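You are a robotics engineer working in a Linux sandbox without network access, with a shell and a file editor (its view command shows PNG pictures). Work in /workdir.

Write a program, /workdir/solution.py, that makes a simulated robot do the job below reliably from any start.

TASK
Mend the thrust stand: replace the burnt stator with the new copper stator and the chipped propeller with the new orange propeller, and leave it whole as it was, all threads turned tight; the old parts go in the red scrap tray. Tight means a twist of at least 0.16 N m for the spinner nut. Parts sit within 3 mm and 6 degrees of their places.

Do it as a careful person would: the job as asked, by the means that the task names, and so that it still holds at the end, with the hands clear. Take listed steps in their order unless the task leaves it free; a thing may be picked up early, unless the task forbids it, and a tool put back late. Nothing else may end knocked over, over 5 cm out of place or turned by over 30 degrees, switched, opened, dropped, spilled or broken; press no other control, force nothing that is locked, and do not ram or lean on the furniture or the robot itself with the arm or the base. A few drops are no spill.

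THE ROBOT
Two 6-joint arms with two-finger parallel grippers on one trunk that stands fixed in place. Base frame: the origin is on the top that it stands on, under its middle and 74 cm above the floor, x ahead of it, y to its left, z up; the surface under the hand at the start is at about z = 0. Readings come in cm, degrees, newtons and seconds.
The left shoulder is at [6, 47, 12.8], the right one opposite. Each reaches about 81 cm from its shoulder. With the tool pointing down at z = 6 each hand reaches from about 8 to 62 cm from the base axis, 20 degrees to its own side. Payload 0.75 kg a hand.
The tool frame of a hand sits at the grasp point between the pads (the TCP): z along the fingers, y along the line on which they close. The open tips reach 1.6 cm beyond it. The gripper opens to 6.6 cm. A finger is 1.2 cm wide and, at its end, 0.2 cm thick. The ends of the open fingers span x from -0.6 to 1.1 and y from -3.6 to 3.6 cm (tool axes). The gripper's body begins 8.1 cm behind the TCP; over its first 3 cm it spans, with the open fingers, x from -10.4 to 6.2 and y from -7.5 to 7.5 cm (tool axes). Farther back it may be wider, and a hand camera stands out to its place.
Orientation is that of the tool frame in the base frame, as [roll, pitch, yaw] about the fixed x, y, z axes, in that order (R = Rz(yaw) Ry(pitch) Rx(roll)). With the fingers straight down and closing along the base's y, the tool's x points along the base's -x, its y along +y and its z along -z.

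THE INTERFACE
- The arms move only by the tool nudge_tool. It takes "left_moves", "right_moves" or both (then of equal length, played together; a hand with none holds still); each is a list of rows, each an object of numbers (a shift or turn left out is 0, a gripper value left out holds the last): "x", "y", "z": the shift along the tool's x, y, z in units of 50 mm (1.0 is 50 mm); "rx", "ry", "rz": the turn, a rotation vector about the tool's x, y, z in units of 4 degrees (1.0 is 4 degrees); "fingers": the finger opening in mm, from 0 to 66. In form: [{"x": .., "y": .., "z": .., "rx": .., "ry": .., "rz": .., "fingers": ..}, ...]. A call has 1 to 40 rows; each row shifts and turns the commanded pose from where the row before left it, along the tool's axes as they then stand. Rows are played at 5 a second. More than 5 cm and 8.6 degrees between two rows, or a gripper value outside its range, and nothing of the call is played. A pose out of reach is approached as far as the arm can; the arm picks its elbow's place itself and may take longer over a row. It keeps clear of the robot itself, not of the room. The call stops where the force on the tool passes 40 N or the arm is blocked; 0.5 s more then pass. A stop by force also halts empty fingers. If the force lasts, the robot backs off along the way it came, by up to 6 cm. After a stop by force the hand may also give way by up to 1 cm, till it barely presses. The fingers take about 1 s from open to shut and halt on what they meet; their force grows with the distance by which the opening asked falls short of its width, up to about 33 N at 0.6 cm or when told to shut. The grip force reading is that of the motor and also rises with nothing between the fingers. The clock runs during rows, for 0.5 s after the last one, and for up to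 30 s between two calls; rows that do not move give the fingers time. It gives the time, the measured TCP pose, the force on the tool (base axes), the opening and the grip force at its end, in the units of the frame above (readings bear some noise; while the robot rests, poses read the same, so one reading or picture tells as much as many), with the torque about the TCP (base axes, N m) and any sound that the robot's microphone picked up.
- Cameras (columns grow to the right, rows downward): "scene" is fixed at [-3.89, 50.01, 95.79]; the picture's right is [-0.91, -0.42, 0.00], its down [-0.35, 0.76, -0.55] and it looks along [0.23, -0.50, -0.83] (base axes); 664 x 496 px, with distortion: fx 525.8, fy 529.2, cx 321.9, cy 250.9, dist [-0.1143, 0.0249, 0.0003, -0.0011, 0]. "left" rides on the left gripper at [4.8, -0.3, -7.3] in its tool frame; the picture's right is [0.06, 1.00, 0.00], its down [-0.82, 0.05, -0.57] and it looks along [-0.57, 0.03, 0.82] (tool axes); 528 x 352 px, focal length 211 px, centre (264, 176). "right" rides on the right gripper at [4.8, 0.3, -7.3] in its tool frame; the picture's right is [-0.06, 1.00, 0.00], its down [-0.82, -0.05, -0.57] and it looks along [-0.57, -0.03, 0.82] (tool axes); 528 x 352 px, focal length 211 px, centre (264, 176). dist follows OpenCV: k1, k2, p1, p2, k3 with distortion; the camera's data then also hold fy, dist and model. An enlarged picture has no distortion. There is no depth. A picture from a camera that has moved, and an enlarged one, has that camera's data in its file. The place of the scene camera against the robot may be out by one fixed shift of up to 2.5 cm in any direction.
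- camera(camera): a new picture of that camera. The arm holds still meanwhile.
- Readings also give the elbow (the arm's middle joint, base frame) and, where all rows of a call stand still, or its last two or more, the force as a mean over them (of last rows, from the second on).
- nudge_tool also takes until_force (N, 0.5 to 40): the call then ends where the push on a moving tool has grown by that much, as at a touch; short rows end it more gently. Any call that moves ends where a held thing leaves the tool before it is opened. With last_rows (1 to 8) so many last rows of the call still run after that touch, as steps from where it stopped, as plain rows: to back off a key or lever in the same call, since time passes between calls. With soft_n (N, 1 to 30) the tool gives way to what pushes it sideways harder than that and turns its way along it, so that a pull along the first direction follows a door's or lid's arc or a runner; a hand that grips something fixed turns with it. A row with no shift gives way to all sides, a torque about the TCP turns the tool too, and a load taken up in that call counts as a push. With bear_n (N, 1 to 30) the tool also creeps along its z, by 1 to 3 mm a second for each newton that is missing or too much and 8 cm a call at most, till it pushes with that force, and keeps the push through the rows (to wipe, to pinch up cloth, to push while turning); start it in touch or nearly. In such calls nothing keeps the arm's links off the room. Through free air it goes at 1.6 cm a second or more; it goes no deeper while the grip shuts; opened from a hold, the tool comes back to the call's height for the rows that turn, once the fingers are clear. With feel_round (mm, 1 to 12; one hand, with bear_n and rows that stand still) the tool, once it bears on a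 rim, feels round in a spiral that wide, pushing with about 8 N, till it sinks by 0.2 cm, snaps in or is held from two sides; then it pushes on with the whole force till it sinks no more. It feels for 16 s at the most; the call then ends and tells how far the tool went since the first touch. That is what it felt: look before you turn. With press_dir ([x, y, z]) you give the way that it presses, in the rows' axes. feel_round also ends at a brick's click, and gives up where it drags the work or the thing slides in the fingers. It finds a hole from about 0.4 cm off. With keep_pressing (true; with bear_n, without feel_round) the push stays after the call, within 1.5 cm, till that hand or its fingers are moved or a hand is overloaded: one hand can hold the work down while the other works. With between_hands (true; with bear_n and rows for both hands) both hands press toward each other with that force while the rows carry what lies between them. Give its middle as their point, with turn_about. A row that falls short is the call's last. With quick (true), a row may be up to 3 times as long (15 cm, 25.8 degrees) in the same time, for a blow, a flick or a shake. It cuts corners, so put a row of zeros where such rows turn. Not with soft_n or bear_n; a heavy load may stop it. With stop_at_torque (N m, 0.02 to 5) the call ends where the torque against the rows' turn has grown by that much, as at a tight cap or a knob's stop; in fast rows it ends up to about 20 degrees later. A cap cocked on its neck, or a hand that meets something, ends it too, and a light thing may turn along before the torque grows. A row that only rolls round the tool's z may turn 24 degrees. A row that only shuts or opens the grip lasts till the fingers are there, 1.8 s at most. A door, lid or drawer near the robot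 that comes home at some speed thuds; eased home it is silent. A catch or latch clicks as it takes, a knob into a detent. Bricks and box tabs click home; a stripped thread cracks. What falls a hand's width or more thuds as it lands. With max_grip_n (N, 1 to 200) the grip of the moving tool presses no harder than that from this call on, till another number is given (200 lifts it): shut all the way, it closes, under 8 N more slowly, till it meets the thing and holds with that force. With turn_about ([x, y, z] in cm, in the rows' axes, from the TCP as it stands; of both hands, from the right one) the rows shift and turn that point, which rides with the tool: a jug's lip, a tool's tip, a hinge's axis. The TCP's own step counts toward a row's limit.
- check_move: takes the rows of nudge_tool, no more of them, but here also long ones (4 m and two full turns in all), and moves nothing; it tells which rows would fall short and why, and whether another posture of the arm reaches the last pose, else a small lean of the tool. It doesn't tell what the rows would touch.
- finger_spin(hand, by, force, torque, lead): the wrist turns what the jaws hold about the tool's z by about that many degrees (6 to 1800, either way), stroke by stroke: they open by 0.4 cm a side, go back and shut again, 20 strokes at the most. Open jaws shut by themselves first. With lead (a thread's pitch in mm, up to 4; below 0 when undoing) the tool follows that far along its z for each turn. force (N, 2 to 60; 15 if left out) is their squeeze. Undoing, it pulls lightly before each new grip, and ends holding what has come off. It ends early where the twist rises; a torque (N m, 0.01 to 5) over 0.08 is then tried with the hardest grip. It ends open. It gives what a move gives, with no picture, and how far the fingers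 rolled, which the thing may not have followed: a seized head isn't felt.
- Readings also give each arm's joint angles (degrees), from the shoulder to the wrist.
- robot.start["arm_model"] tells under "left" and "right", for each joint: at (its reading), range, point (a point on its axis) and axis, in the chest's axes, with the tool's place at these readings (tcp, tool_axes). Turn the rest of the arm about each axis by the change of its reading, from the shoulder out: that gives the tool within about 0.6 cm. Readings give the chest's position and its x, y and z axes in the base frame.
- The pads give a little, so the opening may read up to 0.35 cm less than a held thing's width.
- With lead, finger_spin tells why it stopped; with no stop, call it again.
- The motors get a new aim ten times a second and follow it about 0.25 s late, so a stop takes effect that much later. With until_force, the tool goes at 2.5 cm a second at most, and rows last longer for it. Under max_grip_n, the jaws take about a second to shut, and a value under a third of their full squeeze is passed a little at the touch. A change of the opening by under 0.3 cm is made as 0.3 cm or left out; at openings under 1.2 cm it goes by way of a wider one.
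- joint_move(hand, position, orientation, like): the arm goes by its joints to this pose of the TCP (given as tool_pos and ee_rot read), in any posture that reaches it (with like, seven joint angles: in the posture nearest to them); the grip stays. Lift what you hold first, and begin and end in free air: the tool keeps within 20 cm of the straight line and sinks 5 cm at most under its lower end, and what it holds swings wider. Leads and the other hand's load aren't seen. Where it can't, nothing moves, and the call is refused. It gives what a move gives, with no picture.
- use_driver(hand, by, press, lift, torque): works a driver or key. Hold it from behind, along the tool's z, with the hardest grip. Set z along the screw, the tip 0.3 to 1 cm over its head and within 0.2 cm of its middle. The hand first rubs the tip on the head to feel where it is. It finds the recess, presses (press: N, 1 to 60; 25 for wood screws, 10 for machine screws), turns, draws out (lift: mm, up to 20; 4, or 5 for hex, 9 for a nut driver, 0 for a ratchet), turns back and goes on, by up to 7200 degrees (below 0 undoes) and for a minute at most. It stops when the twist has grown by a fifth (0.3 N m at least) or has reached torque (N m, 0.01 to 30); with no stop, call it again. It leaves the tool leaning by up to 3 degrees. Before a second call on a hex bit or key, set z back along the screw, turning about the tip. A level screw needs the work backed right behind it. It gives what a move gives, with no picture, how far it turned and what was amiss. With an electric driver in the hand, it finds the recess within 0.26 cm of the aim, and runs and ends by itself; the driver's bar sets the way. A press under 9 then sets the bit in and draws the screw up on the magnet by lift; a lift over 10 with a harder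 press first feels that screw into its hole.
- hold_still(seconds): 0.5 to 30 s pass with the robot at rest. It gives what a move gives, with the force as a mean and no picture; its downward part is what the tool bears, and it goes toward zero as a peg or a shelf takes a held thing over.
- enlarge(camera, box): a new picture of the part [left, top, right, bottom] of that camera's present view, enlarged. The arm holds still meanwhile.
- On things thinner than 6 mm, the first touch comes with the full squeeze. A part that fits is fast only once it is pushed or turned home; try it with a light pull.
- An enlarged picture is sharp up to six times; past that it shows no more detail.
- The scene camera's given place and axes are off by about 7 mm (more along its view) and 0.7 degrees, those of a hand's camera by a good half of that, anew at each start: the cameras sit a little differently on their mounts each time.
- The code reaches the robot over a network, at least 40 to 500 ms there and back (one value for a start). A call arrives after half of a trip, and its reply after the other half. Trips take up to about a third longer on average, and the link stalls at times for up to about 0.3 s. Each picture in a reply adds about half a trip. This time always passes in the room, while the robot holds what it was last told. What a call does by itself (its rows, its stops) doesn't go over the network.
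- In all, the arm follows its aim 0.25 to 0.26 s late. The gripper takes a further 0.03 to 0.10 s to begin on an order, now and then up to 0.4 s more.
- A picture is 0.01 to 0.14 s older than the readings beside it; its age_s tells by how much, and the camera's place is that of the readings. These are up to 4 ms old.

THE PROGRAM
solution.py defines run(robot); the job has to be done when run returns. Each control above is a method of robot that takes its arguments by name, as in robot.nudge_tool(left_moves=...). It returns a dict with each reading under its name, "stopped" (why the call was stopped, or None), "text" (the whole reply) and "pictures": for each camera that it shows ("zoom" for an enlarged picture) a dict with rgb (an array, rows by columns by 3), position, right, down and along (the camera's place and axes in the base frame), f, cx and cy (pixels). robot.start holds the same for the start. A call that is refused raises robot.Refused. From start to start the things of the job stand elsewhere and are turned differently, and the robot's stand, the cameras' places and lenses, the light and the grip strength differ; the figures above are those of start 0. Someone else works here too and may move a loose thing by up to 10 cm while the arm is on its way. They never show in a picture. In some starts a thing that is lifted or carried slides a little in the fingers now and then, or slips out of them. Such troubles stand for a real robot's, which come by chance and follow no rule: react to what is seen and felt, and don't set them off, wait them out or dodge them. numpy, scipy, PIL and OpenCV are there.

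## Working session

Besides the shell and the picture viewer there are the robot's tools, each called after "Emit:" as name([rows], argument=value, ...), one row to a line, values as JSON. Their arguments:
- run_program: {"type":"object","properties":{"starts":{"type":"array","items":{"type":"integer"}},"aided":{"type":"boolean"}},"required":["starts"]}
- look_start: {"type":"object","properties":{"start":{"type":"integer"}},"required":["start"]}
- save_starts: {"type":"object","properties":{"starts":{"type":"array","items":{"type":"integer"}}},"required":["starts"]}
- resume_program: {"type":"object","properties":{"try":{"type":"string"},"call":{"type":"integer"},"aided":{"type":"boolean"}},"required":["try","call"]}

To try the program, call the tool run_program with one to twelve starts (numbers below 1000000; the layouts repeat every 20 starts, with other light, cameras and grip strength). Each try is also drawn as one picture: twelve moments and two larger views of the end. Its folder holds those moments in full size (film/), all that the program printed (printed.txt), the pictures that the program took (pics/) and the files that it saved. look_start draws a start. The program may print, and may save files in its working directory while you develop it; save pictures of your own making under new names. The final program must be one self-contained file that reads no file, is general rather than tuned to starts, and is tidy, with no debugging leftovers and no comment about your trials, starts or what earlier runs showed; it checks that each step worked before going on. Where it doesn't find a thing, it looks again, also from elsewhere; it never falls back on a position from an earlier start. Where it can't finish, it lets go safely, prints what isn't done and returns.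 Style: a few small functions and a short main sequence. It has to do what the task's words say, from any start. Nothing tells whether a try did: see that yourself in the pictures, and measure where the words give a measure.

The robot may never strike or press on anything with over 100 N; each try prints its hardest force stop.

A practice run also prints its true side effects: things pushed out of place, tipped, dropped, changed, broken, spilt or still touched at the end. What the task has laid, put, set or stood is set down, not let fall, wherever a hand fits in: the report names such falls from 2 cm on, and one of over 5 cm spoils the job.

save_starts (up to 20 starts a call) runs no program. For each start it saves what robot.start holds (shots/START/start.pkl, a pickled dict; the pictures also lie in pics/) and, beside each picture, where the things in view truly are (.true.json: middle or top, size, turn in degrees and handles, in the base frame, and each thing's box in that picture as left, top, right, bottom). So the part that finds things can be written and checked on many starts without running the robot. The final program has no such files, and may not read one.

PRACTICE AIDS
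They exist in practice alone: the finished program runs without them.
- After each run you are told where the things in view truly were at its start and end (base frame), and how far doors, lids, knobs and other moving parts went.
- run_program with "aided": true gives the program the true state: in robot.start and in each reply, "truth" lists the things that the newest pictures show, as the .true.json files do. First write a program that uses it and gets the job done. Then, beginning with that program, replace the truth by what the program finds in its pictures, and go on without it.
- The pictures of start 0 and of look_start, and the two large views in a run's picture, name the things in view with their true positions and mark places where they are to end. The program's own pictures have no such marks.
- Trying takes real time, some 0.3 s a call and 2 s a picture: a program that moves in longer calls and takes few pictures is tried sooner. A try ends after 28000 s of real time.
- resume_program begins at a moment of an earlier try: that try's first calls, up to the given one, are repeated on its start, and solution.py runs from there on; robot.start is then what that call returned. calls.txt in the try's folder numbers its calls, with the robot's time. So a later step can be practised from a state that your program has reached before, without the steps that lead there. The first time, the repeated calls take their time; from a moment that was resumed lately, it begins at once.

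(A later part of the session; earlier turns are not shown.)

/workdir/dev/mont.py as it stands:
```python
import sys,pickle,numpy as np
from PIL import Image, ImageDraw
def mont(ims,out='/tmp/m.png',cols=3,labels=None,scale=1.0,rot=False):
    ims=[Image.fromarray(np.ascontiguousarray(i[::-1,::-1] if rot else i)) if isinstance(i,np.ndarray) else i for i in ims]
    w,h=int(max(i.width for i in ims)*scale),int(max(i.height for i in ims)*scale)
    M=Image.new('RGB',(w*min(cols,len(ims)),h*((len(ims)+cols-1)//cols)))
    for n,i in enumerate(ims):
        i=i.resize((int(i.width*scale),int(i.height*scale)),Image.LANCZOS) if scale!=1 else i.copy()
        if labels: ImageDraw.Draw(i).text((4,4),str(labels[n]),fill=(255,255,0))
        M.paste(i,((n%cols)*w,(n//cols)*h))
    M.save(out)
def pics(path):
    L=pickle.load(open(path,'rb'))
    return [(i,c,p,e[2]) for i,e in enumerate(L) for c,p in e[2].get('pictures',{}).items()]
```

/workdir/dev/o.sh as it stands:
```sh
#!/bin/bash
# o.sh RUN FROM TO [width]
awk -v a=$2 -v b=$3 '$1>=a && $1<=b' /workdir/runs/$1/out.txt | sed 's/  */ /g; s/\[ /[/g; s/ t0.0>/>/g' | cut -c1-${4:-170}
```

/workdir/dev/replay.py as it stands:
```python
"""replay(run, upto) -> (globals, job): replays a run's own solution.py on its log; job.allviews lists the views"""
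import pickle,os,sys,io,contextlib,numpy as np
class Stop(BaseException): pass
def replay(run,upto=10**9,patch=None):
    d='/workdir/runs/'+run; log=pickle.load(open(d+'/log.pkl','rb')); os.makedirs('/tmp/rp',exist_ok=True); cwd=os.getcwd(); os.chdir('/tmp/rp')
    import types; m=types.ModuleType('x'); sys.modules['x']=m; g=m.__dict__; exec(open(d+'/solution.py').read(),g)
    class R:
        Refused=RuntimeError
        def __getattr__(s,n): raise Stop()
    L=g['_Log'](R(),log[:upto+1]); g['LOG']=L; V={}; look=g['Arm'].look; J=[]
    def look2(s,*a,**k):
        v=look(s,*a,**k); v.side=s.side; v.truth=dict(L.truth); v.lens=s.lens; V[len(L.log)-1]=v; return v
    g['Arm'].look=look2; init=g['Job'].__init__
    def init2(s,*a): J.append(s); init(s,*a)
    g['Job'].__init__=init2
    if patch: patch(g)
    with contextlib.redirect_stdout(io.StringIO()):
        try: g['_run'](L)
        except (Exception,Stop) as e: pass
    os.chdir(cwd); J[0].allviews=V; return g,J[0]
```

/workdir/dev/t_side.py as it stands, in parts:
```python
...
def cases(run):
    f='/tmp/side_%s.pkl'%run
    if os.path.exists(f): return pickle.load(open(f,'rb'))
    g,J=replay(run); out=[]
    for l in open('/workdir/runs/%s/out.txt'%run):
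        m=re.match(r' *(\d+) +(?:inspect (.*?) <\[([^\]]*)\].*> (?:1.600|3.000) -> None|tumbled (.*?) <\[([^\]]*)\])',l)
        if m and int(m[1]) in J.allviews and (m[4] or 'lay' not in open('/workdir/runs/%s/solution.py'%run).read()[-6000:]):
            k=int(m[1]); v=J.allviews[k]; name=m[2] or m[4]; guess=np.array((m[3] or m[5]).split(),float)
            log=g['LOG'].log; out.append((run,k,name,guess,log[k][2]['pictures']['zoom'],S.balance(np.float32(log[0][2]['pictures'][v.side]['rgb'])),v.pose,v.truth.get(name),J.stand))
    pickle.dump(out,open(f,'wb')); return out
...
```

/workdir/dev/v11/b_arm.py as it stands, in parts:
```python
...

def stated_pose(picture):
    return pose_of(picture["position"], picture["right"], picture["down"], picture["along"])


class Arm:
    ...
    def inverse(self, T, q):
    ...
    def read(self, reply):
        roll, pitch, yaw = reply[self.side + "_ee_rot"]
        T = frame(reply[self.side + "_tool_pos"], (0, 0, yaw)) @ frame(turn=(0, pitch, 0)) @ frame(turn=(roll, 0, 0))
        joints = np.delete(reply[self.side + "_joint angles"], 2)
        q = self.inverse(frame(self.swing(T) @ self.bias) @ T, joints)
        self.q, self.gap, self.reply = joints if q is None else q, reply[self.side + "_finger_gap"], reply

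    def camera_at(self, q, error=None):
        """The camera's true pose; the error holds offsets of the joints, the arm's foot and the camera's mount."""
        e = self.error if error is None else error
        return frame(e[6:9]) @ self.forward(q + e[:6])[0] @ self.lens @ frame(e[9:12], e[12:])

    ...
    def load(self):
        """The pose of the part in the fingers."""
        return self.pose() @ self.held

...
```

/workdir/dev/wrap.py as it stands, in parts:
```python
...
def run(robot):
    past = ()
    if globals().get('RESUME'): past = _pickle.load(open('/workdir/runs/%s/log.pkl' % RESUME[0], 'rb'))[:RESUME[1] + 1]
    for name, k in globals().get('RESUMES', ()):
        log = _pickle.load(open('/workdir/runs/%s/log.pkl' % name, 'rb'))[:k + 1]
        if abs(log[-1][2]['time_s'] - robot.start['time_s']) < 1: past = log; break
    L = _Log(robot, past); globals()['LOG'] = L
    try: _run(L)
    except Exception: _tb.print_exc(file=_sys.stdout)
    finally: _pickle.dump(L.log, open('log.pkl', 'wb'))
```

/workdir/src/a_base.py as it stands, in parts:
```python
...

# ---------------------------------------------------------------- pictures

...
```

```bash
cd /workdir && for r in runs/051_start*; do echo "== $r"; cat $r/printed.txt | cut -c1-120 | uniq -c; done
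```

```text
== runs/051_start220
      1 Trying again: emulated
      3 Trying again: the fingers have missed the spinner nut
      1 CASE spinner nut ok in 267 calls from 271
      1 CASE red prop washer FAILED the red prop washer has been moved
      4 Trying again: the fingers have missed the chipped propeller
      1    [call 667 nudge_tool stopped: stopped in row 3 (left hand): the force on the tool passed its limit at 40 N (the readi
      1 Trying again: emulated
      1 CASE knurled drive hub ok in 72 calls from 716
      1 Trying again: emulated
      1    [call 915 nudge_tool stopped: stopped in row 5 (right hand): the held thing left the tool; the commanded pose is now 
      1 Trying again: the burnt stator has slipped from the fingers
      1    [call 1027 nudge_tool stopped: stopped in row 5 (right hand): the held thing left the tool; the commanded pose is now
      1 Trying again: the burnt stator has slipped from the fingers
      1 CASE burnt stator FAILED the burnt stator cannot be brought to its place
      1 Trying again: emulated
      1 CASE new copper stator ok in 81 calls from 1147
      1 Stopped: end of test
      1 Not done: mount the new copper stator; mount the motor bell; mount the knurled drive hub; mount the new orange propeller
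== runs/051_start221
      1 Trying again: emulated
      1 Trying again: the fingers have missed the spinner nut
      1 CASE spinner nut ok in 109 calls from 183
      1 Trying again: emulated
      1 CASE red prop washer ok in 74 calls from 337
      1 Trying again: emulated
      1 CASE knurled drive hub ok in 73 calls from 477
      1 Trying again: emulated
      1 CASE burnt stator FAILED the burnt stator cannot be brought to its place
      1 Trying again: emulated
      1    [call 893 nudge_tool stopped: stopped in row 5 (right hand): the held thing left the tool; the commanded pose is now 
      1 Trying again: the new copper stator has slipped from the fingers
      1 CASE new copper stator ok in 80 calls from 865
      1 Stopped: end of test
      1 Not done: mount the new copper stator; mount the motor bell; mount the knurled drive hub; mount the new orange propeller
== runs/051_start222
      1 CASE spinner nut FAILED the spinner nut has been moved
      1 Trying again: emulated
      1 CASE red prop washer FAILED the red prop washer is not to be found
      1 Trying again: emulated
      1 CASE knurled drive hub ok in 78 calls from 573
      1 Trying again: emulated
      1 CASE burnt stator ok in 72 calls from 733
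      1 Trying again: emulated
      1 CASE new copper stator ok in 100 calls from 826
      1 Stopped: end of test
      1 Not done: mount the new copper stator; mount the motor bell; mount the knurled drive hub; mount the new orange propeller
== runs/051_start223
      1 Trying again: emulated
      1 Trying again: the fingers have missed the spinner nut
      1 CASE spinner nut ok in 97 calls from 185
      1 Trying again: emulated
      1 CASE red prop washer ok in 75 calls from 324
      1 Trying again: emulated
      1 CASE knurled drive hub ok in 71 calls from 466
      1 Trying again: emulated
      1 CASE burnt stator ok in 74 calls from 603
      1 Trying again: emulated
      1 CASE new copper stator ok in 100 calls from 699
      1 Stopped: end of test
      1 Not done: mount the new copper stator; mount the motor bell; mount the knurled drive hub; mount the new orange propeller
== runs/051_start224
      1 Trying again: emulated
      1    [call 367 nudge_tool stopped: stopped in row 8 (right hand): the held thing left the tool; the commanded pose is now 
      1 Trying again: the spinner nut has slipped from the fingers
      7 Trying again: the right hand is stopped on its way
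      1 CASE spinner nut FAILED the spinner nut cannot be brought to its place
      1    [call 445 nudge_tool stopped: stopped in row 6 (right hand): the held thing left the tool; the commanded pose is now 
      1 Trying again: the red prop washer has slipped from the fingers
      1 Trying again: emulated
      1 CASE red prop washer ok in 136 calls from 598
      1 Trying again: emulated
      1 CASE knurled drive hub ok in 74 calls from 817
      1 Trying again: emulated
      1    [call 1010 nudge_tool stopped: stopped in row 15 (right hand): the force on the tool passed its limit at 42 N (the re
      1 Trying again: the right hand does not get down to its goal
      1    [call 1068 nudge_tool stopped: stopped in row 6 (left hand): the force on the tool passed its limit at 40 N (the read
      1 Trying again: the left hand does not get down to its goal
      1    [call 1118 nudge_tool stopped: stopped in row 12 (right hand): the force on the tool passed its limit at 44 N (the re
      1 Trying again: the right hand does not get down to its goal
      1    [call 1181 nudge_tool stopped: stopped in row 7 (left hand): the force on the tool passed its limit at 40 N (the read
      1 Trying again: the left hand does not get down to its goal
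      1 CASE burnt stator ok in 300 calls from 974
      1 Trying again: emulated
      1 CASE new copper stator ok in 80 calls from 1297
      1 Stopped: end of test
      1 Not done: mount the new copper stator; mount the motor bell; mount the knurled drive hub; mount the new orange propeller
== runs/051_start225
      1 Trying again: emulated
      5 Trying again: the fingers have missed the spinner nut
      1 CASE spinner nut FAILED the spinner nut is not to be found
      1 Trying again: emulated
      1 CASE red prop washer ok in 40 calls from 682
      1 Trying again: emulated
      1 CASE knurled drive hub ok in 79 calls from 789
      1 Trying again: emulated
      1 CASE burnt stator FAILED the burnt stator cannot be brought to its place
      1 Trying again: emulated
      1 Trying again: the new copper stator has been moved
      1 CASE new copper stator ok in 111 calls from 1194
      1 Stopped: end of test
      1 Not done: mount the new copper stator; mount the motor bell; mount the knurled drive hub; mount the new orange propeller
== runs/051_start226
      1 Trying again: emulated
      1 CASE spinner nut FAILED the spinner nut is not to be found
      1 Trying again: emulated
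      1 CASE red prop washer ok in 80 calls from 693
      1 Trying again: emulated
      1 CASE knurled drive hub ok in 70 calls from 846
      1 Trying again: emulated
      1 CASE burnt stator ok in 84 calls from 987
      1 Trying again: emulated
      1 CASE new copper stator ok in 104 calls from 1093
      1 Stopped: end of test
      1 Not done: mount the new copper stator; mount the motor bell; mount the knurled drive hub; mount the new orange propeller
== runs/051_start227
      1 Trying again: emulated
      1 CASE spinner nut ok in 70 calls from 174
      1 Trying again: emulated
      1 CASE red prop washer ok in 70 calls from 290
      1 Trying again: emulated
      1 CASE knurled drive hub ok in 71 calls from 433
      1 Trying again: emulated
      7 Trying again: the burnt stator has been moved
      1 Trying again: the fingers have missed the burnt stator
      1 CASE burnt stator FAILED the burnt stator cannot be brought to its place
      1 Trying again: emulated
      1 CASE new copper stator ok in 89 calls from 921
      1 Stopped: end of test
      1 Not done: mount the new copper stator; mount the motor bell; mount the knurled drive hub; mount the new orange propeller
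== runs/051_start229
      1 Trying again: emulated
      8 Trying again: the fingers have missed the spinner nut
      1    [call 426 nudge_tool stopped: stopped in row 4 (right hand): the held thing left the tool; the commanded pose is now 
      1 Trying again: the spinner nut has slipped from the fingers
      1 CASE spinner nut FAILED the spinner nut cannot be brought to its place
      1 Trying again: emulated
      1 CASE red prop washer ok in 70 calls from 481
      1 CASE knurled drive hub FAILED the knurled drive hub has been moved
      1 Trying again: emulated
      1    [call 825 nudge_tool stopped: stopped in row 5 (right hand): the held thing left the tool; the commanded pose is now 
      1 Trying again: the burnt stator has slipped from the fingers
      1 CASE burnt stator FAILED the burnt stator cannot be brought to its place
      1 Trying again: emulated
      1    [call 986 nudge_tool stopped: stopped in row 6 (right hand): the held thing left the tool; the commanded pose is now 
      1 Trying again: the new copper stator has slipped from the fingers
      1 CASE new copper stator ok in 112 calls from 958
      1 Stopped: end of test
      1 Not done: mount the new copper stator; mount the motor bell; mount the knurled drive hub; mount the new orange propeller
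== runs/051_start232
      1 Trying again: emulated
      7 Trying again: the fingers have missed the spinner nut
      1 CASE spinner nut FAILED the spinner nut cannot be brought to its place
      1 Trying again: emulated
      1 Trying again: the red prop washer has been moved
      1 CASE red prop washer ok in 96 calls from 553
      1 Trying again: emulated
      1 CASE knurled drive hub ok in 76 calls from 713
      1 Trying again: emulated
      1 CASE burnt stator ok in 76 calls from 862
      1 Trying again: emulated
      1 CASE new copper stator ok in 104 calls from 963
      1 Stopped: end of test
      1 Not done: mount the new copper stator; mount the motor bell; mount the knurled drive hub; mount the new orange propeller
== runs/051_start233
      1 Trying again: emulated
      1 CASE spinner nut ok in 94 calls from 205
      1 Trying again: emulated
      1 CASE red prop washer ok in 71 calls from 345
      1 Trying again: emulated
      1 CASE knurled drive hub ok in 73 calls from 482
      1 Trying again: emulated
      1 CASE burnt stator ok in 83 calls from 638
      1    [call 739 nudge_tool stopped: stopped in row 7 (right hand): the held thing left the tool; the commanded pose is now 
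      1 CASE new copper stator FAILED the new copper stator has slipped from the fingers
      1 Stopped: end of test
      1 Not done: mount the new copper stator; mount the motor bell; mount the knurled drive hub; mount the new orange propeller
== runs/051_start237
      1 Trying again: emulated
      1 CASE spinner nut ok in 71 calls from 183
      1 CASE red prop washer FAILED the fingers have missed the red prop washer
      1 Trying again: emulated
      1 CASE knurled drive hub ok in 72 calls from 357
      1    [call 499 nudge_tool stopped: stopped in row 5 (right hand): the held thing left the tool; the commanded pose is now 
      1 CASE burnt stator FAILED the burnt stator has slipped from the fingers
      1 Trying again: emulated
      1 CASE new copper stator ok in 91 calls from 519
      1 Stopped: end of test
      1 Not done: mount the new copper stator; mount the motor bell; mount the knurled drive hub; mount the new orange propeller
```

```bash
cd /workdir && dev/o.sh 051_start232 185 330 200 | grep -v -E "roll|free_spot|still_free" | head -90
```

```text
 185 settle <[19.93 1.82 2.69] -104.4 t48.0> 0.200 0.500 -> None miss [0.04 0.01 0.02] tilt 0.5 F [-0.8, 0.0, 4.0]
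 187 > put_aside spinner nut t=342.1
 187 > find_again spinner nut t=342.1
 199 > find spinner nut (view, view, view) t=
 199 sightings spinner nut (view, view, view) <[19.51 0.73 0.00] 0.0> -> [12] 
 203 inspect spinner nut <[21.00 1.50 0.00] 0.0> 1.600 -> None score 0.28 truth [21.50 2.20 -0.40] yaw 14.0 tilt 100
 204 inspect spinner nut <[21.00 1.50 0.00] 0.0> 3.000 -> None score 0.27 truth [21.50 2.20 -0.40] yaw 14.0 tilt 100
 205 tumbled spinner nut <[21.00 1.50 0.00] 0.0> -> <[19.72 0.09 1.31] 70.0 t89.8> misfit 147 mid [20.30 1.69 1.31] truth [21.5, 2.2, 1.3] yaw 14.0 tilt 100
 205 > set_right spinner nut t=
 205 plan spinner nut <[19.72 0.09 1.31] 70.0 t89.8> (left, right) -> (left, <[-1.18 0.00 1.09] 180.0 t80.0>) 
 209 inspect spinner nut <[19.72 0.09 1.31] 70.0 t89.8> 1.200 -> None score 0.25 truth [21.50 2.20 -0.40] yaw 14.0 tilt 100
 211 inspect spinner nut <[19.72 0.09 1.31] 70.0 t89.8> 0.500 -> <[19.50 0.17 1.09] 69.9 t86.8> score 0.39 truth [21.50 2.20 -0.40] yaw 14.0 tilt 100
 217 settle <[19.90 1.25 2.21] -110.3 t13.2> -> None miss [0.02 0.04 -0.08] tilt 0.5 F [2.0, -6.9, -2.3]
 218 shut_on spinner nut -> None at <[19.82 1.24 0.49] -110.2 t13.5> gap 2.54 F [1.7, -6.0, 0.4] M 0.03
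 220 inspect spinner nut <[19.45 0.31 2.88] 59.6 t87.3> 0.700 0.900 1.500 -> <[19.11 -0.38 1.29] 65.0 t83.0> score 0.39 truth [21.30 2.50 1.40] yaw 12.0 tilt 101
 220 > stand_up t=
 225 settle <[19.96 3.44 4.35] 92.3 t35.0> 0.200 0.500 -> None miss [-0.04 0.06 -0.09] tilt 0.4 F [2.5, -1.6, 3.2]
 227 > find_again spinner nut t=408.3
 239 > find spinner nut (view, view, view) t=
 239 sightings spinner nut (view, view, view) <[19.95 2.43 0.00] 0.0> -> [12] 
 242 inspect spinner nut <[20.50 1.50 0.00] 0.0> 1.600 -> None score 0.24 truth [21.60 1.20 -0.40] yaw -150.0 tilt 100
 243 inspect spinner nut <[20.50 1.50 0.00] 0.0> 3.000 -> None score 0.28 truth [21.60 1.20 -0.40] yaw -150.0 tilt 100
 244 tumbled spinner nut <[20.50 1.50 0.00] 0.0> -> <[19.16 0.53 1.30] 17.7 t90.0> misfit 214 mid [20.78 1.05 1.30] truth [21.6, 1.2, 1.3] yaw -150.0 tilt 100
 244 > set_right spinner nut t=
 244 plan spinner nut <[19.16 0.53 1.30] 17.7 t90.0> (left, right) -> (left, <[-1.18 0.00 0.89] 180.0 t90.0>) 
 248 inspect spinner nut <[19.16 0.53 1.30] 17.7 t90.0> 1.200 -> None score 0.19 truth [21.60 1.20 -0.40] yaw -150.0 tilt 100
 250 inspect spinner nut <[19.16 0.53 1.30] 17.7 t90.0> 0.500 -> None score 0.18 truth [21.60 1.20 -0.40] yaw -150.0 tilt 100
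 255 settle <[20.01 0.80 2.48] -162.3> -> None miss [0.00 0.05 -0.14] tilt 0.2 F [-0.2, 0.1, -2.0]
 257 ! shut_on Lost('the fingers have missed the spinner nut')
 257 ! set_right Lost('the fingers have missed the spinner nut')
 257 > find_again spinner nut t=458.5
 269 > find spinner nut (view, view, view) t=
 269 sightings spinner nut (view, view, view) <[20.25 0.91 0.00] 0.0> -> [12] 
 272 inspect spinner nut <[20.50 1.00 0.00] 0.0> 1.600 -> None score 0.26 truth [21.50 1.20 -0.40] yaw -149.0 tilt 100
 273 inspect spinner nut <[20.50 1.00 0.00] 0.0> 3.000 -> None score 0.27 truth [21.50 1.20 -0.40] yaw -149.0 tilt 100
 274 tumbled spinner nut <[20.50 1.00 0.00] 0.0> -> <[19.13 0.71 1.30] 12.5 t90.0> misfit 230 mid [20.79 1.08 1.30] truth [21.5, 1.2, 1.3] yaw -149.0 tilt 100
 274 > set_right spinner nut t=
 274 plan spinner nut <[19.13 0.71 1.30] 12.5 t90.0> (left, right) -> (right, <[-1.18 0.00 1.09] 180.0 t80.0>) 
 279 inspect spinner nut <[19.13 0.71 1.30] 12.5 t90.0> 1.200 -> <[19.23 0.73 2.59] 12.5 t87.8> score 0.30 truth [21.50 1.20 -0.40] yaw -149.0 tilt 100
 281 inspect spinner nut <[19.23 0.73 2.59] 12.5 t87.8> 0.500 -> None score 0.26 truth [21.50 1.20 -0.40] yaw -149.0 tilt 100
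 286 settle <[20.25 0.96 3.81] -167.5 t7.8> -> None miss [-0.01 0.04 0.02] tilt 1.0 F [-0.3, -2.0, 0.2]
 288 ! shut_on Lost('the fingers have missed the spinner nut')
 288 ! set_right Lost('the fingers have missed the spinner nut')
 288 > find_again spinner nut t=513.9
 302 > find spinner nut (view, view, view) t=
 302 sightings spinner nut (view, view, view) <[20.49 1.26 0.00] 0.0> -> [12] 
 308 inspect spinner nut <[21.50 0.00 0.00] 0.0> 1.600 -> None score 0.29 truth [21.50 1.00 -0.40] yaw -143.0 tilt 100
 309 inspect spinner nut <[21.50 0.00 0.00] 0.0> 3.000 -> None score 0.33 truth [21.50 1.00 -0.40] yaw -143.0 tilt 100
 310 tumbled spinner nut <[21.50 0.00 0.00] 0.0> -> None misfit 234 mid None truth [21.5, 1.0, 1.3] yaw -143.0 tilt 100
 311 sightings spinner nut (view) <[21.50 0.00 0.00] 0.0> -> [12] 
 314 inspect spinner nut <[20.50 1.00 0.00] 0.0> 1.600 -> None score 0.27 truth [21.50 1.00 -0.40] yaw -143.0 tilt 100
 315 inspect spinner nut <[20.50 1.00 0.00] 0.0> 3.000 -> None score 0.29 truth [21.50 1.00 -0.40] yaw -143.0 tilt 100
 316 tumbled spinner nut <[20.50 1.00 0.00] 0.0> -> <[19.17 0.35 1.30] 21.0 t89.9> misfit 220 mid [20.76 0.96 1.30] truth [21.5, 1.0, 1.3] yaw -143.0 tilt 100
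 316 > set_right spinner nut t=
 316 plan spinner nut <[19.17 0.35 1.30] 21.0 t89.9> (left, right) -> (right, <[-1.18 0.00 0.89] 180.0 t90.0>) 
 321 inspect spinner nut <[19.17 0.35 1.30] 21.0 t89.9> 1.200 -> None score 0.26 truth [21.50 1.00 -0.40] yaw -143.0 tilt 100
 323 inspect spinner nut <[19.17 0.35 1.30] 21.0 t89.9> 0.500 -> None score 0.20 truth [21.50 1.00 -0.40] yaw -143.0 tilt 100
 326 settle <[20.00 0.67 2.49] -159.0 t0.1> -> None miss [0.05 0.01 -0.08] tilt 0.5 F [-2.3, -5.8, 1.6]
 328 ! shut_on Lost('the fingers have missed the spinner nut')
 328 ! set_right Lost('the fingers have missed the spinner nut')
 328 > find_again spinner nut t=584.5
```

```bash
cd /workdir && cat dev/lib.py; cat > dev/t_side2.py <<'EOF'
"""t_side2.py NAME RUN...: silhouette fits for one part"""
import sys; sys.path.insert(0,'/workdir/dev')
from t_side import *
if __name__=='__main__':
    with Pool(8) as p:
        C=sum(p.map(cases,sys.argv[2:]),[]); C=[c for c in C if sys.argv[1] in c[2]]; R=p.map(fit,C)
    T=[r for r in R if r[0]]; F=sorted([r for r in R if not r[0]],key=lambda r:r[1])
    for r in T: print('TRUE ',r[2],r[3])
    print('false:',len(F),[round(r[1]) for r in F[:20]])
    show=T[::max(1,len(T)//20)][:20]; mont([r[4] for r in show],'/tmp/m.png',5,[r[2] for r in show],0.62)
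EOF
time python3 dev/t_side2.py nut $(cd runs; ls -d 051_*)
```

```text
import pickle,glob,sys,types,numpy as np
sys.path.insert(0,'/workdir/dev')
from mont import mont
np.set_printoptions(suppress=True,linewidth=200,precision=2)
def load():
    m=types.ModuleType('s'); sys.modules['s']=m
    exec(''.join(open(f).read() for f in sorted(glob.glob('/workdir/src/*.py'))),m.__dict__); return m
S=load()
PARTS={p.name:p for p in (S.NUT,S.WASHER,S.OLD_PROP,S.HUB,S.BELL,S.OLD_STATOR,S.NEW_PROP,S.NEW_STATOR)}
def view(d):
    v=S.View.__new__(S.View); v.__dict__.update(d); v.rgb=d['rgb'].astype(np.float32); return v
def rec(run): return pickle.load(open('/tmp/rec_%s.pkl'%run,'rb'))
RUNS=sorted(f[9:-4] for f in glob.glob('/tmp/rec_*.pkl'))
Still running in the background as job /tmp/bash_jobs.1000/90bfb5923c55 (pid 18650).
```

```bash
cd /workdir && nproc; free -g; ls -la /tmp/side_*; ps aux --sort=-%cpu | head -12 | cut -c1-150; echo $OMP_NUM_THREADS $OPENBLAS_NUM_THREADS
```

```text
2
               total        used        free      shared  buff/cache   available
Mem:               3           3           0           0           0           0
Swap:              0           0           0
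-rw-r--r-- 1 agent agent 15634749 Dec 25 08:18 /tmp/side_027_start175.pkl
-rw-r--r-- 1 agent agent 17868625 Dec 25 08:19 /tmp/side_027_start178.pkl
-rw-r--r-- 1 agent agent 11167963 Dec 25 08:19 /tmp/side_027_start181.pkl
USER       PID %CPU %MEM    VSZ   RSS TTY      STAT START   TIME COMMAND
root         1  0.8  0.3  67844 14736 ?        S<Ll Dec24   8:51 /process_api --firecracker-init --addr 0.0.0.0:2024 --max-ws-buffer-size 32768 --bloc
root        52  0.4  0.0      0     0 ?        S    Dec24   4:18 [kswapd0]
root     18288  0.2  0.0      0     0 ?        I    09:09   0:03 [kworker/0:2-events]
root     18298  0.1  0.0      0     0 ?        I    09:14   0:02 [kworker/1:1-events]
```

```bash
cd /workdir && kill -- -$(cat /tmp/bash_jobs.1000/90bfb5923c55/pid); sleep 2; pkill -f t_side2; cat > dev/extract.py <<'EOF'
"""extract.py RUN...: the zooms of all `tumbled` calls with calibrated camera poses -> /tmp/side_RUN.pkl"""
import sys; sys.path.insert(0,'/workdir/dev')
import re,os,pickle,numpy as np,time
from replay import replay
for run in sys.argv[1:]:
    t0=time.time(); lines=open('/workdir/runs/%s/out.txt'%run).read().split('\n')
    upto=max(int(l.split()[0]) for l in lines if re.match(r' *\d+ +calibrate',l))
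    g,J=replay(run,upto); log=pickle.load(open('/workdir/runs/%s/log.pkl'%run,'rb')); out=[]; truth={}; want={}
    for l in lines:
        m=re.match(r' *(\d+) +tumbled (.*?) <\[([^\]]*)\]',l)
        if m: want[int(m[1])]=(m[2],np.array(m[3].split(),float))
    arms={a.side:a for a in J.arms}
    for k,e in enumerate(log):
        for t in e[2].get('truth',None) or []: truth[t['name']]=t
        if k in want:
            side=e[1]['camera']; a=arms[side]; pic=e[2]['pictures']['zoom']
            q=a.inverse(g['stated_pose'](pic)@np.linalg.inv(a.mount),np.delete(e[2][side+'_joint angles'],2))
            out.append((run,k,*want[k],pic,a.gains,a.camera_at(q),truth.get(want[k][0]),J.stand))
    pickle.dump(out,open('/tmp/side_%s.pkl'%run,'wb')); print(run,len(out),round(time.time()-t0),flush=True)
    del log,g,J
EOF
cat dev/build.sh; export OMP_NUM_THREADS=1 OPENBLAS_NUM_THREADS=1; time python3 dev/extract.py 051_start232
```

```text
#!/bin/bash
cd /workdir; cat "$@" dev/wrap.py > solution.pyTraceback (most recent call last):
  File "/workdir/dev/extract.py", line 17, in <module>
    q=a.inverse(g['stated_pose'](pic)@np.linalg.inv(a.mount),np.delete(e[2][side+'_joint angles'],2))
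                                                                       ~~~~^^^^^^^^^^^^^^^^^^^^^^
KeyError: 'left_joint angles'

real	0m20.881s
user	0m17.935s
sys	0m1.516s
```

```bash
cd /workdir && sed -i "s/np.delete(e\[2\]\[side+'_joint angles'\],2))/np.delete(last[side+'_joint angles'],2))/; s/        if k in want:/        if 'left_joint angles' in e[2]: last=e[2]\n        if k in want:/" dev/extract.py; export OMP_NUM_THREADS=1 OPENBLAS_NUM_THREADS=1; cd runs; L=($(ls -d 051_*)); cd ..; (python3 dev/extract.py ${L[@]:0:6} &  python3 dev/extract.py ${L[@]:6:6}; wait); sed -i 's/Pool(8)/Pool(2)/' dev/t_side.py dev/t_side2.py
```

```text
051_start226 41 20
051_start220 10 22
051_start227 13 19
051_start221 6 19
051_start229 13 17
051_start222 29 19
051_start223 6 14
051_start232 15 17
051_start233 6 15
051_start224 32 18
051_start237 3 17
051_start225 42 17
```

```bash
cd /workdir && export OMP_NUM_THREADS=1 OPENBLAS_NUM_THREADS=1; time python3 dev/t_side2.py nut $(cd runs; ls -d 051_*)
```

```text
TRUE  220 287 nut 169 [ 1.68 -0.11  0.  ] tilt 90 dir -9 | tilt 100 yaw -11.0
TRUE  220 315 nut 157 [ 1.6  -0.14  0.  ] tilt 90 dir -8 | tilt 100 yaw -13.0
TRUE  220 343 nut 154 [ 1.64 -0.11  0.  ] tilt 90 dir -9 | tilt 100 yaw -15.0
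TRUE  220 381 nut 103 [1.19 0.19 0.  ] tilt 90 dir 129 | tilt 90 yaw 39.0
TRUE  220 440 nut 126 [1.28 0.24 0.  ] tilt 90 dir -56 | tilt 100 yaw -160.0
TRUE  220 477 nut 116 [1.19 0.4  0.  ] tilt 90 dir -131 | tilt 100 yaw 138.0
TRUE  221 200 nut 161 [ 0.37 -0.23  0.  ] tilt 90 dir 3 | tilt 100 yaw -132.0
TRUE  221 226 nut 165 [-0.15  0.14  0.  ] tilt 90 dir 107 | tilt 100 yaw -133.0
TRUE  223 201 nut 146 [ 0.09 -0.7   0.03] tilt 91 dir -147 | tilt 100 yaw -39.0
TRUE  223 227 nut 148 [ 0.44 -0.21  0.  ] tilt 90 dir 68 | tilt 100 yaw -39.0
TRUE  224 228 nut 170 [ 0.21 -0.04  0.  ] tilt 90 dir 177 | tilt 100 yaw 94.0
TRUE  224 263 nut 237 [0.33 0.26 0.1 ] tilt 90 dir 33 | tilt 108 yaw -57.0
TRUE  224 355 nut 227 [0.39 0.21 0.1 ] tilt 90 dir 31 | tilt 108 yaw -57.0
TRUE  225 209 nut 156 [-0.62  0.77  0.  ] tilt 90 dir 63 | tilt 100 yaw -65.0
TRUE  225 235 nut 148 [-0.43  0.06  0.  ] tilt 90 dir -39 | tilt 100 yaw -65.0
TRUE  225 261 nut 179 [-0.77  0.37  0.1 ] tilt 90 dir 45 | tilt 108 yaw -107.0
TRUE  225 287 nut 183 [-0.51  0.17  0.1 ] tilt 90 dir 24 | tilt 108 yaw -114.0
TRUE  225 313 nut 201 [-0.74  0.07  0.  ] tilt 90 dir -14 | tilt 100 yaw -28.0
TRUE  225 341 nut 264 [-0.81  0.03  0.1 ] tilt 90 dir -31 | tilt 108 yaw -42.0
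TRUE  225 412 nut 249 [-1.63  0.4   0.1 ] tilt 90 dir 165 | tilt 108 yaw -42.0
TRUE  225 436 nut 249 [-0.81  0.06  0.1 ] tilt 90 dir -32 | tilt 108 yaw -42.0
TRUE  225 495 nut 246 [-0.82  0.05  0.1 ] tilt 90 dir -30 | tilt 108 yaw -42.0
TRUE  225 581 nut 266 [-1.65  0.38  0.11] tilt 90 dir 169 | tilt 108 yaw -42.0
TRUE  226 206 nut 153 [ 1.61 -0.27  0.  ] tilt 90 dir -153 | tilt 100 yaw -25.0
TRUE  226 244 nut 131 [1.99 0.21 0.  ] tilt 90 dir -168 | tilt 100 yaw 93.0
TRUE  226 282 nut 172 [2.21 0.16 0.  ] tilt 90 dir 12 | tilt 100 yaw -80.0
TRUE  226 316 nut 216 [2.1  0.12 0.  ] tilt 90 dir -4 | tilt 100 yaw -97.0
TRUE  226 350 nut 237 [ 1.45 -0.12  0.01] tilt 90 dir -130 | tilt 100 yaw -118.0
TRUE  226 436 nut 251 [ 1.45 -0.09  0.  ] tilt 90 dir -131 | tilt 100 yaw -118.0
TRUE  226 519 nut 236 [ 1.49 -0.1   0.  ] tilt 90 dir -131 | tilt 100 yaw -118.0
TRUE  226 594 nut 242 [ 1.49 -0.11  0.  ] tilt 90 dir -130 | tilt 100 yaw -118.0
TRUE  227 190 nut 146 [0.71 0.95 0.  ] tilt 90 dir 121 | tilt 100 yaw -147.0
TRUE  229 194 nut 159 [ 0.33 -0.46  0.  ] tilt 90 dir -7 | tilt 100 yaw -166.0
TRUE  229 220 nut 162 [ 0.39 -0.3   0.  ] tilt 90 dir -1 | tilt 100 yaw -166.0
TRUE  229 247 nut 162 [ 0.33 -0.34  0.01] tilt 90 dir -7 | tilt 100 yaw -171.0
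TRUE  229 282 nut 163 [ 0.33 -0.38  0.  ] tilt 90 dir -13 | tilt 100 yaw -178.0
TRUE  229 308 nut 172 [ 0.37 -0.4   0.  ] tilt 90 dir -16 | tilt 100 yaw -178.0
TRUE  229 336 nut 160 [ 0.33 -0.4   0.  ] tilt 90 dir -16 | tilt 100 yaw 177.0
TRUE  229 363 nut 164 [ 0.31 -0.4   0.  ] tilt 90 dir -15 | tilt 100 yaw -179.0
TRUE  229 389 nut 160 [ 0.29 -0.36  0.  ] tilt 90 dir -8 | tilt 100 yaw -179.0
TRUE  229 416 nut 167 [ 0.26 -0.45  0.  ] tilt 90 dir -14 | tilt 100 yaw -176.0
TRUE  232 205 nut 147 [-1.2  -0.51  0.01] tilt 90 dir 70 | tilt 100 yaw 14.0
TRUE  232 244 nut 214 [-0.82 -0.15  0.  ] tilt 90 dir 18 | tilt 100 yaw -150.0
TRUE  232 274 nut 230 [-0.71 -0.12  0.  ] tilt 90 dir 12 | tilt 100 yaw -149.0
TRUE  232 310 nut 234 [-0.72 -0.02  0.  ] tilt 90 dir 21 | tilt 100 yaw -143.0
TRUE  232 316 nut 220 [-0.74 -0.04  0.  ] tilt 90 dir 21 | tilt 100 yaw -143.0
TRUE  232 346 nut 219 [-0.79 -0.07  0.  ] tilt 90 dir 20 | tilt 100 yaw -143.0
TRUE  232 377 nut 228 [-0.78 -0.17  0.  ] tilt 90 dir 19 | tilt 100 yaw -143.0
TRUE  232 410 nut 225 [-0.72 -0.09  0.  ] tilt 90 dir 22 | tilt 100 yaw -142.0
TRUE  232 438 nut 235 [-0.72 -0.07  0.  ] tilt 90 dir 19 | tilt 100 yaw -144.0
TRUE  232 444 nut 221 [-0.74 -0.08  0.  ] tilt 90 dir 19 | tilt 100 yaw -144.0
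TRUE  232 476 nut 158 [-1.16 -0.56  0.  ] tilt 90 dir -82 | tilt 90 yaw -167.0
TRUE  233 222 nut 211 [ 0.6  -0.19  0.  ] tilt 90 dir -125 | tilt 100 yaw -62.0
TRUE  237 200 nut 148 [-0.11 -0.2   0.  ] tilt 90 dir 133 | tilt 100 yaw -146.0
false: 70 [492, 711, 736, 753, 770, 775, 777, 780, 782, 783, 842, 870, 877, 897, 912, 913, 924, 966, 980, 982]
real	0m56.971s
user	1m39.802s
sys	0m0.892s
```

View /tmp/m.png

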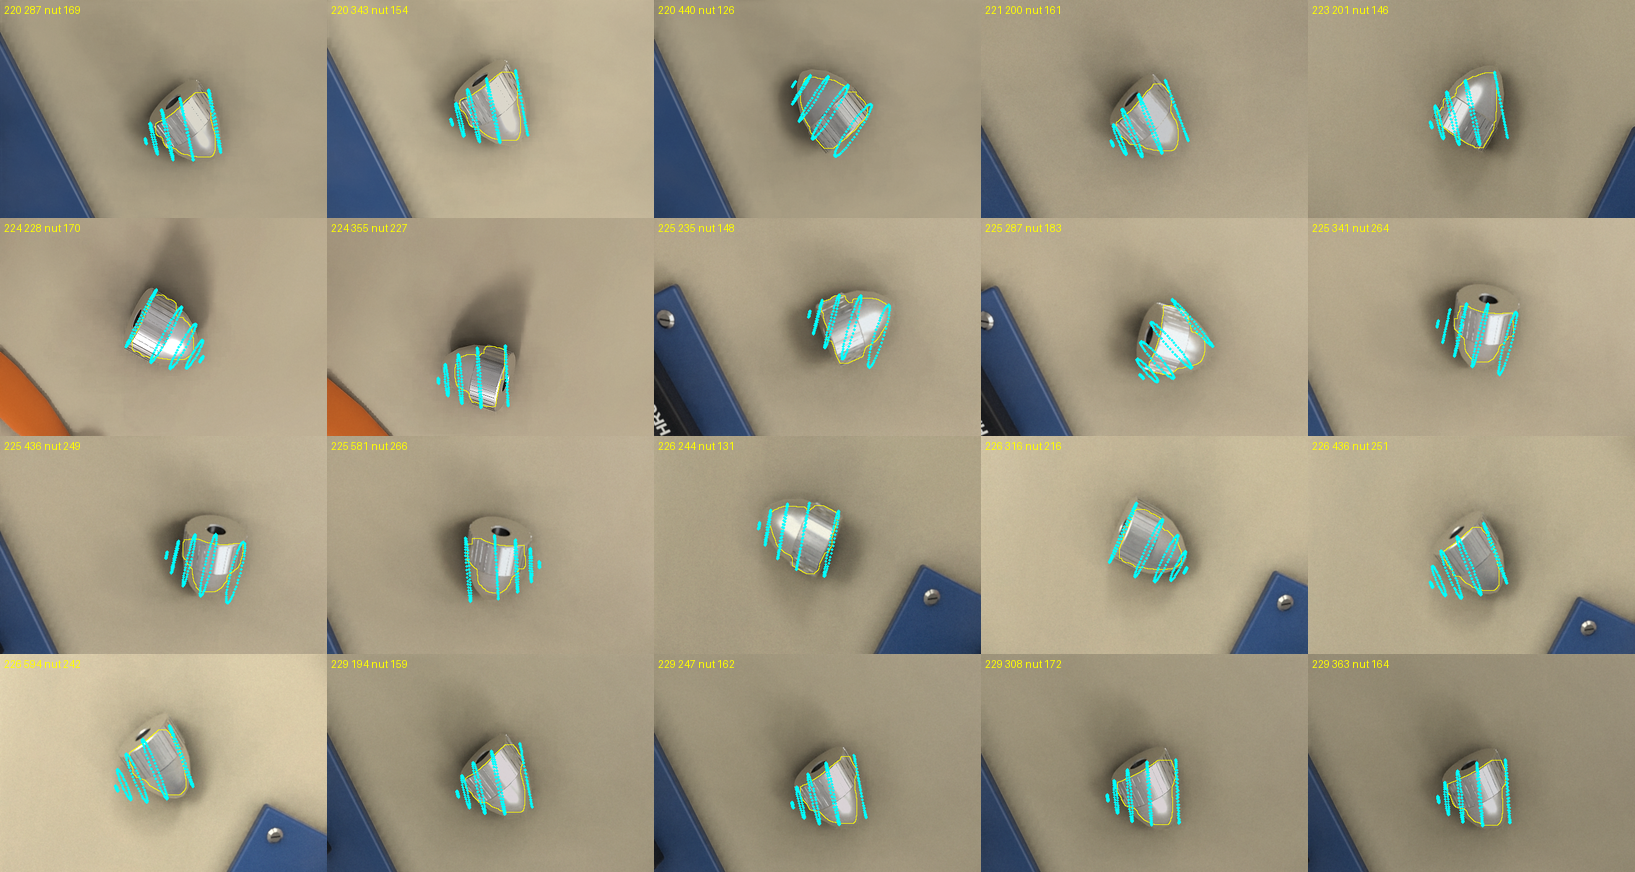

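```bash
cd /workdir && export OMP_NUM_THREADS=1 OPENBLAS_NUM_THREADS=1; time python3 dev/t_side2.py burnt $(cd runs; ls -d 051_*); dev/o.sh 051_start221 600 720 170 | grep -v -E "roll|free_spot|still_free|sightings|> find" | head -50
```

```text
TRUE  221 637 stator 123 [ 0.07 -0.18 -0.1 ] tilt 90 dir -45 | tilt 90 yaw -135.0
TRUE  222 749 stator 107 [-0.96 -0.01  0.1 ] tilt 95 dir -152 | tilt 90 yaw 119.0
TRUE  224 992 stator 114 [ 0.75 -0.69 -0.1 ] tilt 90 dir -51 | tilt 90 yaw -138.0
TRUE  224 1042 stator 135 [ 0.72 -0.64  0.  ] tilt 90 dir -50 | tilt 90 yaw -139.0
TRUE  224 1100 stator 133 [ 0.64 -0.69  0.  ] tilt 90 dir -49 | tilt 90 yaw -138.0
TRUE  224 1149 stator 134 [ 0.71 -0.63  0.  ] tilt 90 dir -51 | tilt 90 yaw -138.0
TRUE  224 1212 stator 128 [ 0.64 -0.66  0.  ] tilt 90 dir -50 | tilt 90 yaw -139.0
TRUE  225 956 stator 130 [-1.01  0.19 -0.02] tilt 94 dir -106 | tilt 90 yaw -15.0
TRUE  226 1003 stator 127 [ 1.55  1.23 -0.02] tilt 94 dir -136 | tilt 90 yaw 132.0
TRUE  229 687 stator 128 [-0.56 -0.57 -0.07] tilt 89 dir -77 | tilt 90 yaw -166.0
TRUE  232 878 stator 139 [-1.16 -0.35 -0.08] tilt 90 dir -164 | tilt 90 yaw 106.0
TRUE  233 655 stator 123 [ 0.46  0.29 -0.02] tilt 94 dir -133 | tilt 90 yaw 135.0
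false: 11 [88, 89, 92, 93, 94, 98, 105, 108, 110, 125, 134]
 605 inspect burnt stator <[26.45 -25.00 -0.11] 0.0> 1.200 -> <[26.40 -25.05 -0.08] 0.0> score 0.58 truth [26.60 -24.90 0.00] yaw -90.0 tilt 0
 607 inspect burnt stator <[26.40 -25.05 -0.08] 0.0> 0.500 -> <[26.41 -25.02 -0.39] 0.0> score 0.56 truth [26.60 -24.90 0.00] yaw -90.0 tilt 0
 609 settle <[26.41 -26.13 2.15] -90.0 t33.0> -> None miss [0.03 0.05 -0.03] tilt 0.4 F [1.5, 0.5, 3.6]
 610 shut_on burnt stator -> None at <[26.45 -24.94 0.86] -90.0 t33.0> gap 4.09 F [-0.6, 1.7, 5.2] M -0.05
 612 inspect burnt stator <[26.40 -25.04 1.43] -0.2 t0.7> 0.700 0.900 1.500 -> <[26.43 -25.01 1.52] -0.2 t1.4> score 0.53 truth [26.60 -24.90 1.90] yaw -90.0 tilt 0
 618 settle <[27.23 -25.77 3.43] 135.1 t49.1> 0.200 0.500 -> None miss [0.07 0.04 -0.04] tilt 0.3 F [-6.9, -1.0, 0.9]
 620 > scrap burnt stator t=1117.3
 635 inspect burnt stator <[28.00 -26.00 0.00] 0.0> 1.600 -> None score 0.11 truth [27.20 -25.40 0.90] yaw -135.0 tilt 90
 636 inspect burnt stator <[28.00 -26.00 0.00] 0.0> 3.000 -> None score 0.13 truth [27.20 -25.40 0.90] yaw -135.0 tilt 90
 637 tumbled burnt stator <[28.00 -26.00 0.00] 0.0> -> <[28.11 -26.43 2.00] 134.6 t90.0> misfit 123 mid [27.27 -25.58 2.00] truth [27.2, -25.4, 2.1] yaw -135.0 tilt 90
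 637 > set_right burnt stator t=
 637 plan burnt stator <[28.11 -26.43 2.00] 134.6 t90.0> (left, right) -> (right, <[-0.97 0.00 1.66] 180.0 t65.0>) 
 641 inspect burnt stator <[28.11 -26.43 2.00] 134.6 t90.0> 1.200 -> <[27.91 -26.37 2.00] 135.0 t89.7> score 0.65 truth [27.20 -25.40 0.90] yaw -135.0 tilt 90
 643 inspect burnt stator <[27.91 -26.37 2.00] 135.0 t89.7> 0.500 -> <[27.89 -26.39 1.96] 136.2 t89.9> score 0.76 truth [27.20 -25.40 0.90] yaw -135.0 tilt 90
 644 settle <[26.71 -25.22 2.93] -44.7 t24.9> -> None miss [-0.01 0.02 0.02] tilt 0.2 F [0.1, 0.6, 3.6]
 645 shut_on burnt stator -> None at <[27.02 -25.54 1.33] -44.4 t25.1> gap 4.09 F [0.4, -0.7, 6.8] M -0.03
 647 inspect burnt stator <[27.82 -26.32 3.79] -148.6 t89.9> 0.700 0.900 1.500 -> <[27.86 -26.33 3.86] 59.9 t89.9> score 0.78 truth [27.20 -25.40 2.70] yaw -128.0 tilt 90
 647 > stand_up t=
 652 settle <[26.51 -25.57 3.08] -89.5 t35.0> 0.200 0.500 -> None miss [-0.00 0.06 -0.00] tilt 0.2 F [1.5, 0.8, 2.6]
 670 inspect burnt stator <[26.50 -25.00 0.00] 0.0> 1.600 -> <[26.28 -24.75 -0.07] 0.0> score 0.68 truth [26.50 -24.60 0.00] yaw -87.0 tilt 180
 670 plan burnt stator <[27.50 27.50 0.40] 90.0> (left, right) -> None 
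 670 > put_aside burnt stator t=
 670 plan burnt stator <[26.50 -25.00 0.00] 0.0> (left, right) -> (right, <[0.25 0.00 2.65] -0.0>) 
 674 inspect burnt stator <[26.28 -24.75 -0.07] 0.0> 1.200 -> <[26.29 -24.76 -0.11] 0.0> score 0.76 truth [26.50 -24.60 0.00] yaw -87.0 tilt 180
 676 inspect burnt stator <[26.29 -24.76 -0.11] 0.0> 0.500 -> <[26.27 -24.75 -0.08] 0.0> score 0.78 truth [26.50 -24.60 0.00] yaw -87.0 tilt 180
 686 settle <[26.52 -24.75 2.57] -0.0> -> None miss [-0.04 0.05 0.12] tilt 0.4 F [1.4, 2.1, -4.8]
 687 shut_on burnt stator -> None at <[26.25 -24.70 1.08] -0.1 t0.5> gap 4.09 F [1.7, 4.3, 1.0] M -0.03
 689 inspect burnt stator <[26.20 -24.86 1.79] -0.0 t0.5> 0.700 0.900 1.500 -> <[26.22 -24.79 1.78] -0.0 t0.3> score 0.72 truth [26.40 -24.60 1.90] yaw -86.0 tilt 180
 695 inspect burnt stator <[26.45 -24.96 3.97] -0.1 t0.1> 0.700 0.900 1.500 -> <[26.46 -24.96 3.96] -0.1 t0.6> score 0.70 truth [26.70 -24.80 4.00] yaw -87.0 tilt 179
 697 settle <[26.75 -25.01 2.84] -0.1 t0.3> 0.200 0.500 -> None miss [0.00 -0.00 -0.05] tilt 0.6 F [1.3, 1.4, 3.2]
 700 inspect burnt stator <[26.50 -25.00 0.00] 0.0> 1.200 -> <[26.51 -25.02 -0.06] 0.0> score 0.76 truth [26.70 -24.90 0.00] yaw -86.0 tilt 180
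 700 set_down -> True 
 700 plan burnt stator <[27.50 27.50 0.40] 90.0> (left, right) -> None 
 700 > put_aside burnt stator t=
 700 plan burnt stator <[26.50 -25.00 0.00] 0.0> (left, right) -> (right, <[0.25 0.00 2.65] -0.0>) 
 702 inspect burnt stator <[26.51 -25.02 -0.06] 0.0> 1.200 -> <[26.52 -25.00 -0.08] 0.0> score 0.77 truth [26.70 -24.90 0.00] yaw -86.0 tilt 180
 704 inspect burnt stator <[26.52 -25.00 -0.08] 0.0> 0.500 -> <[26.50 -25.01 -0.10] 0.0> score 0.76 truth [26.70 -24.90 0.00] yaw -86.0 tilt 180
 705 settle <[26.75 -25.01 2.55] -0.0> -> None miss [-0.01 -0.06 -0.10] tilt 0.3 F [2.0, 1.7, 3.5]
 706 shut_on burnt stator -> None at <[26.47 -25.10 0.77] 0.1 t0.2> gap 4.09 F [-2.2, -2.4, 7.1] M -0.04
 708 inspect burnt stator <[26.43 -25.08 1.67] 0.3 t0.6> 0.700 0.900 1.500 -> <[26.51 -25.10 1.71] 0.3 t0.2> score 0.74 truth [26.70 -24.90 1.80] yaw -86.0 tilt 180
 714 inspect burnt stator <[26.43 -24.97 4.04] 0.0 t0.3> 0.700 0.900 1.500 -> <[26.45 -24.95 3.96] 0.0 t0.4> score 0.70 truth [26.60 -24.80 4.10] yaw -86.0 tilt 180
 716 settle <[26.71 -25.00 2.57] -0.2 t0.6> 0.200 0.500 -> None miss [-0.05 0.04 -0.05] tilt 0.2 F [0.8, 1.9, 2.6]
 719 inspect burnt stator <[26.50 -25.00 0.00] 0.0> 1.200 -> <[26.35 -24.97 -0.07] 0.0> score 0.76 truth [26.60 -24.80 0.10] yaw -86.0 tilt 180
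 719 set_down -> True 
 719 plan burnt stator <[27.50 27.50 0.40] 90.0> (left, right) -> None 
 719 > put_aside burnt stator t=
 719 plan burnt stator <[26.50 -25.00 0.00] 0.0> (left, right) -> (right, <[0.25 0.00 2.65] -0.0>) 
real	0m18.452s
user	0m31.234s
sys	0m0.863s
```

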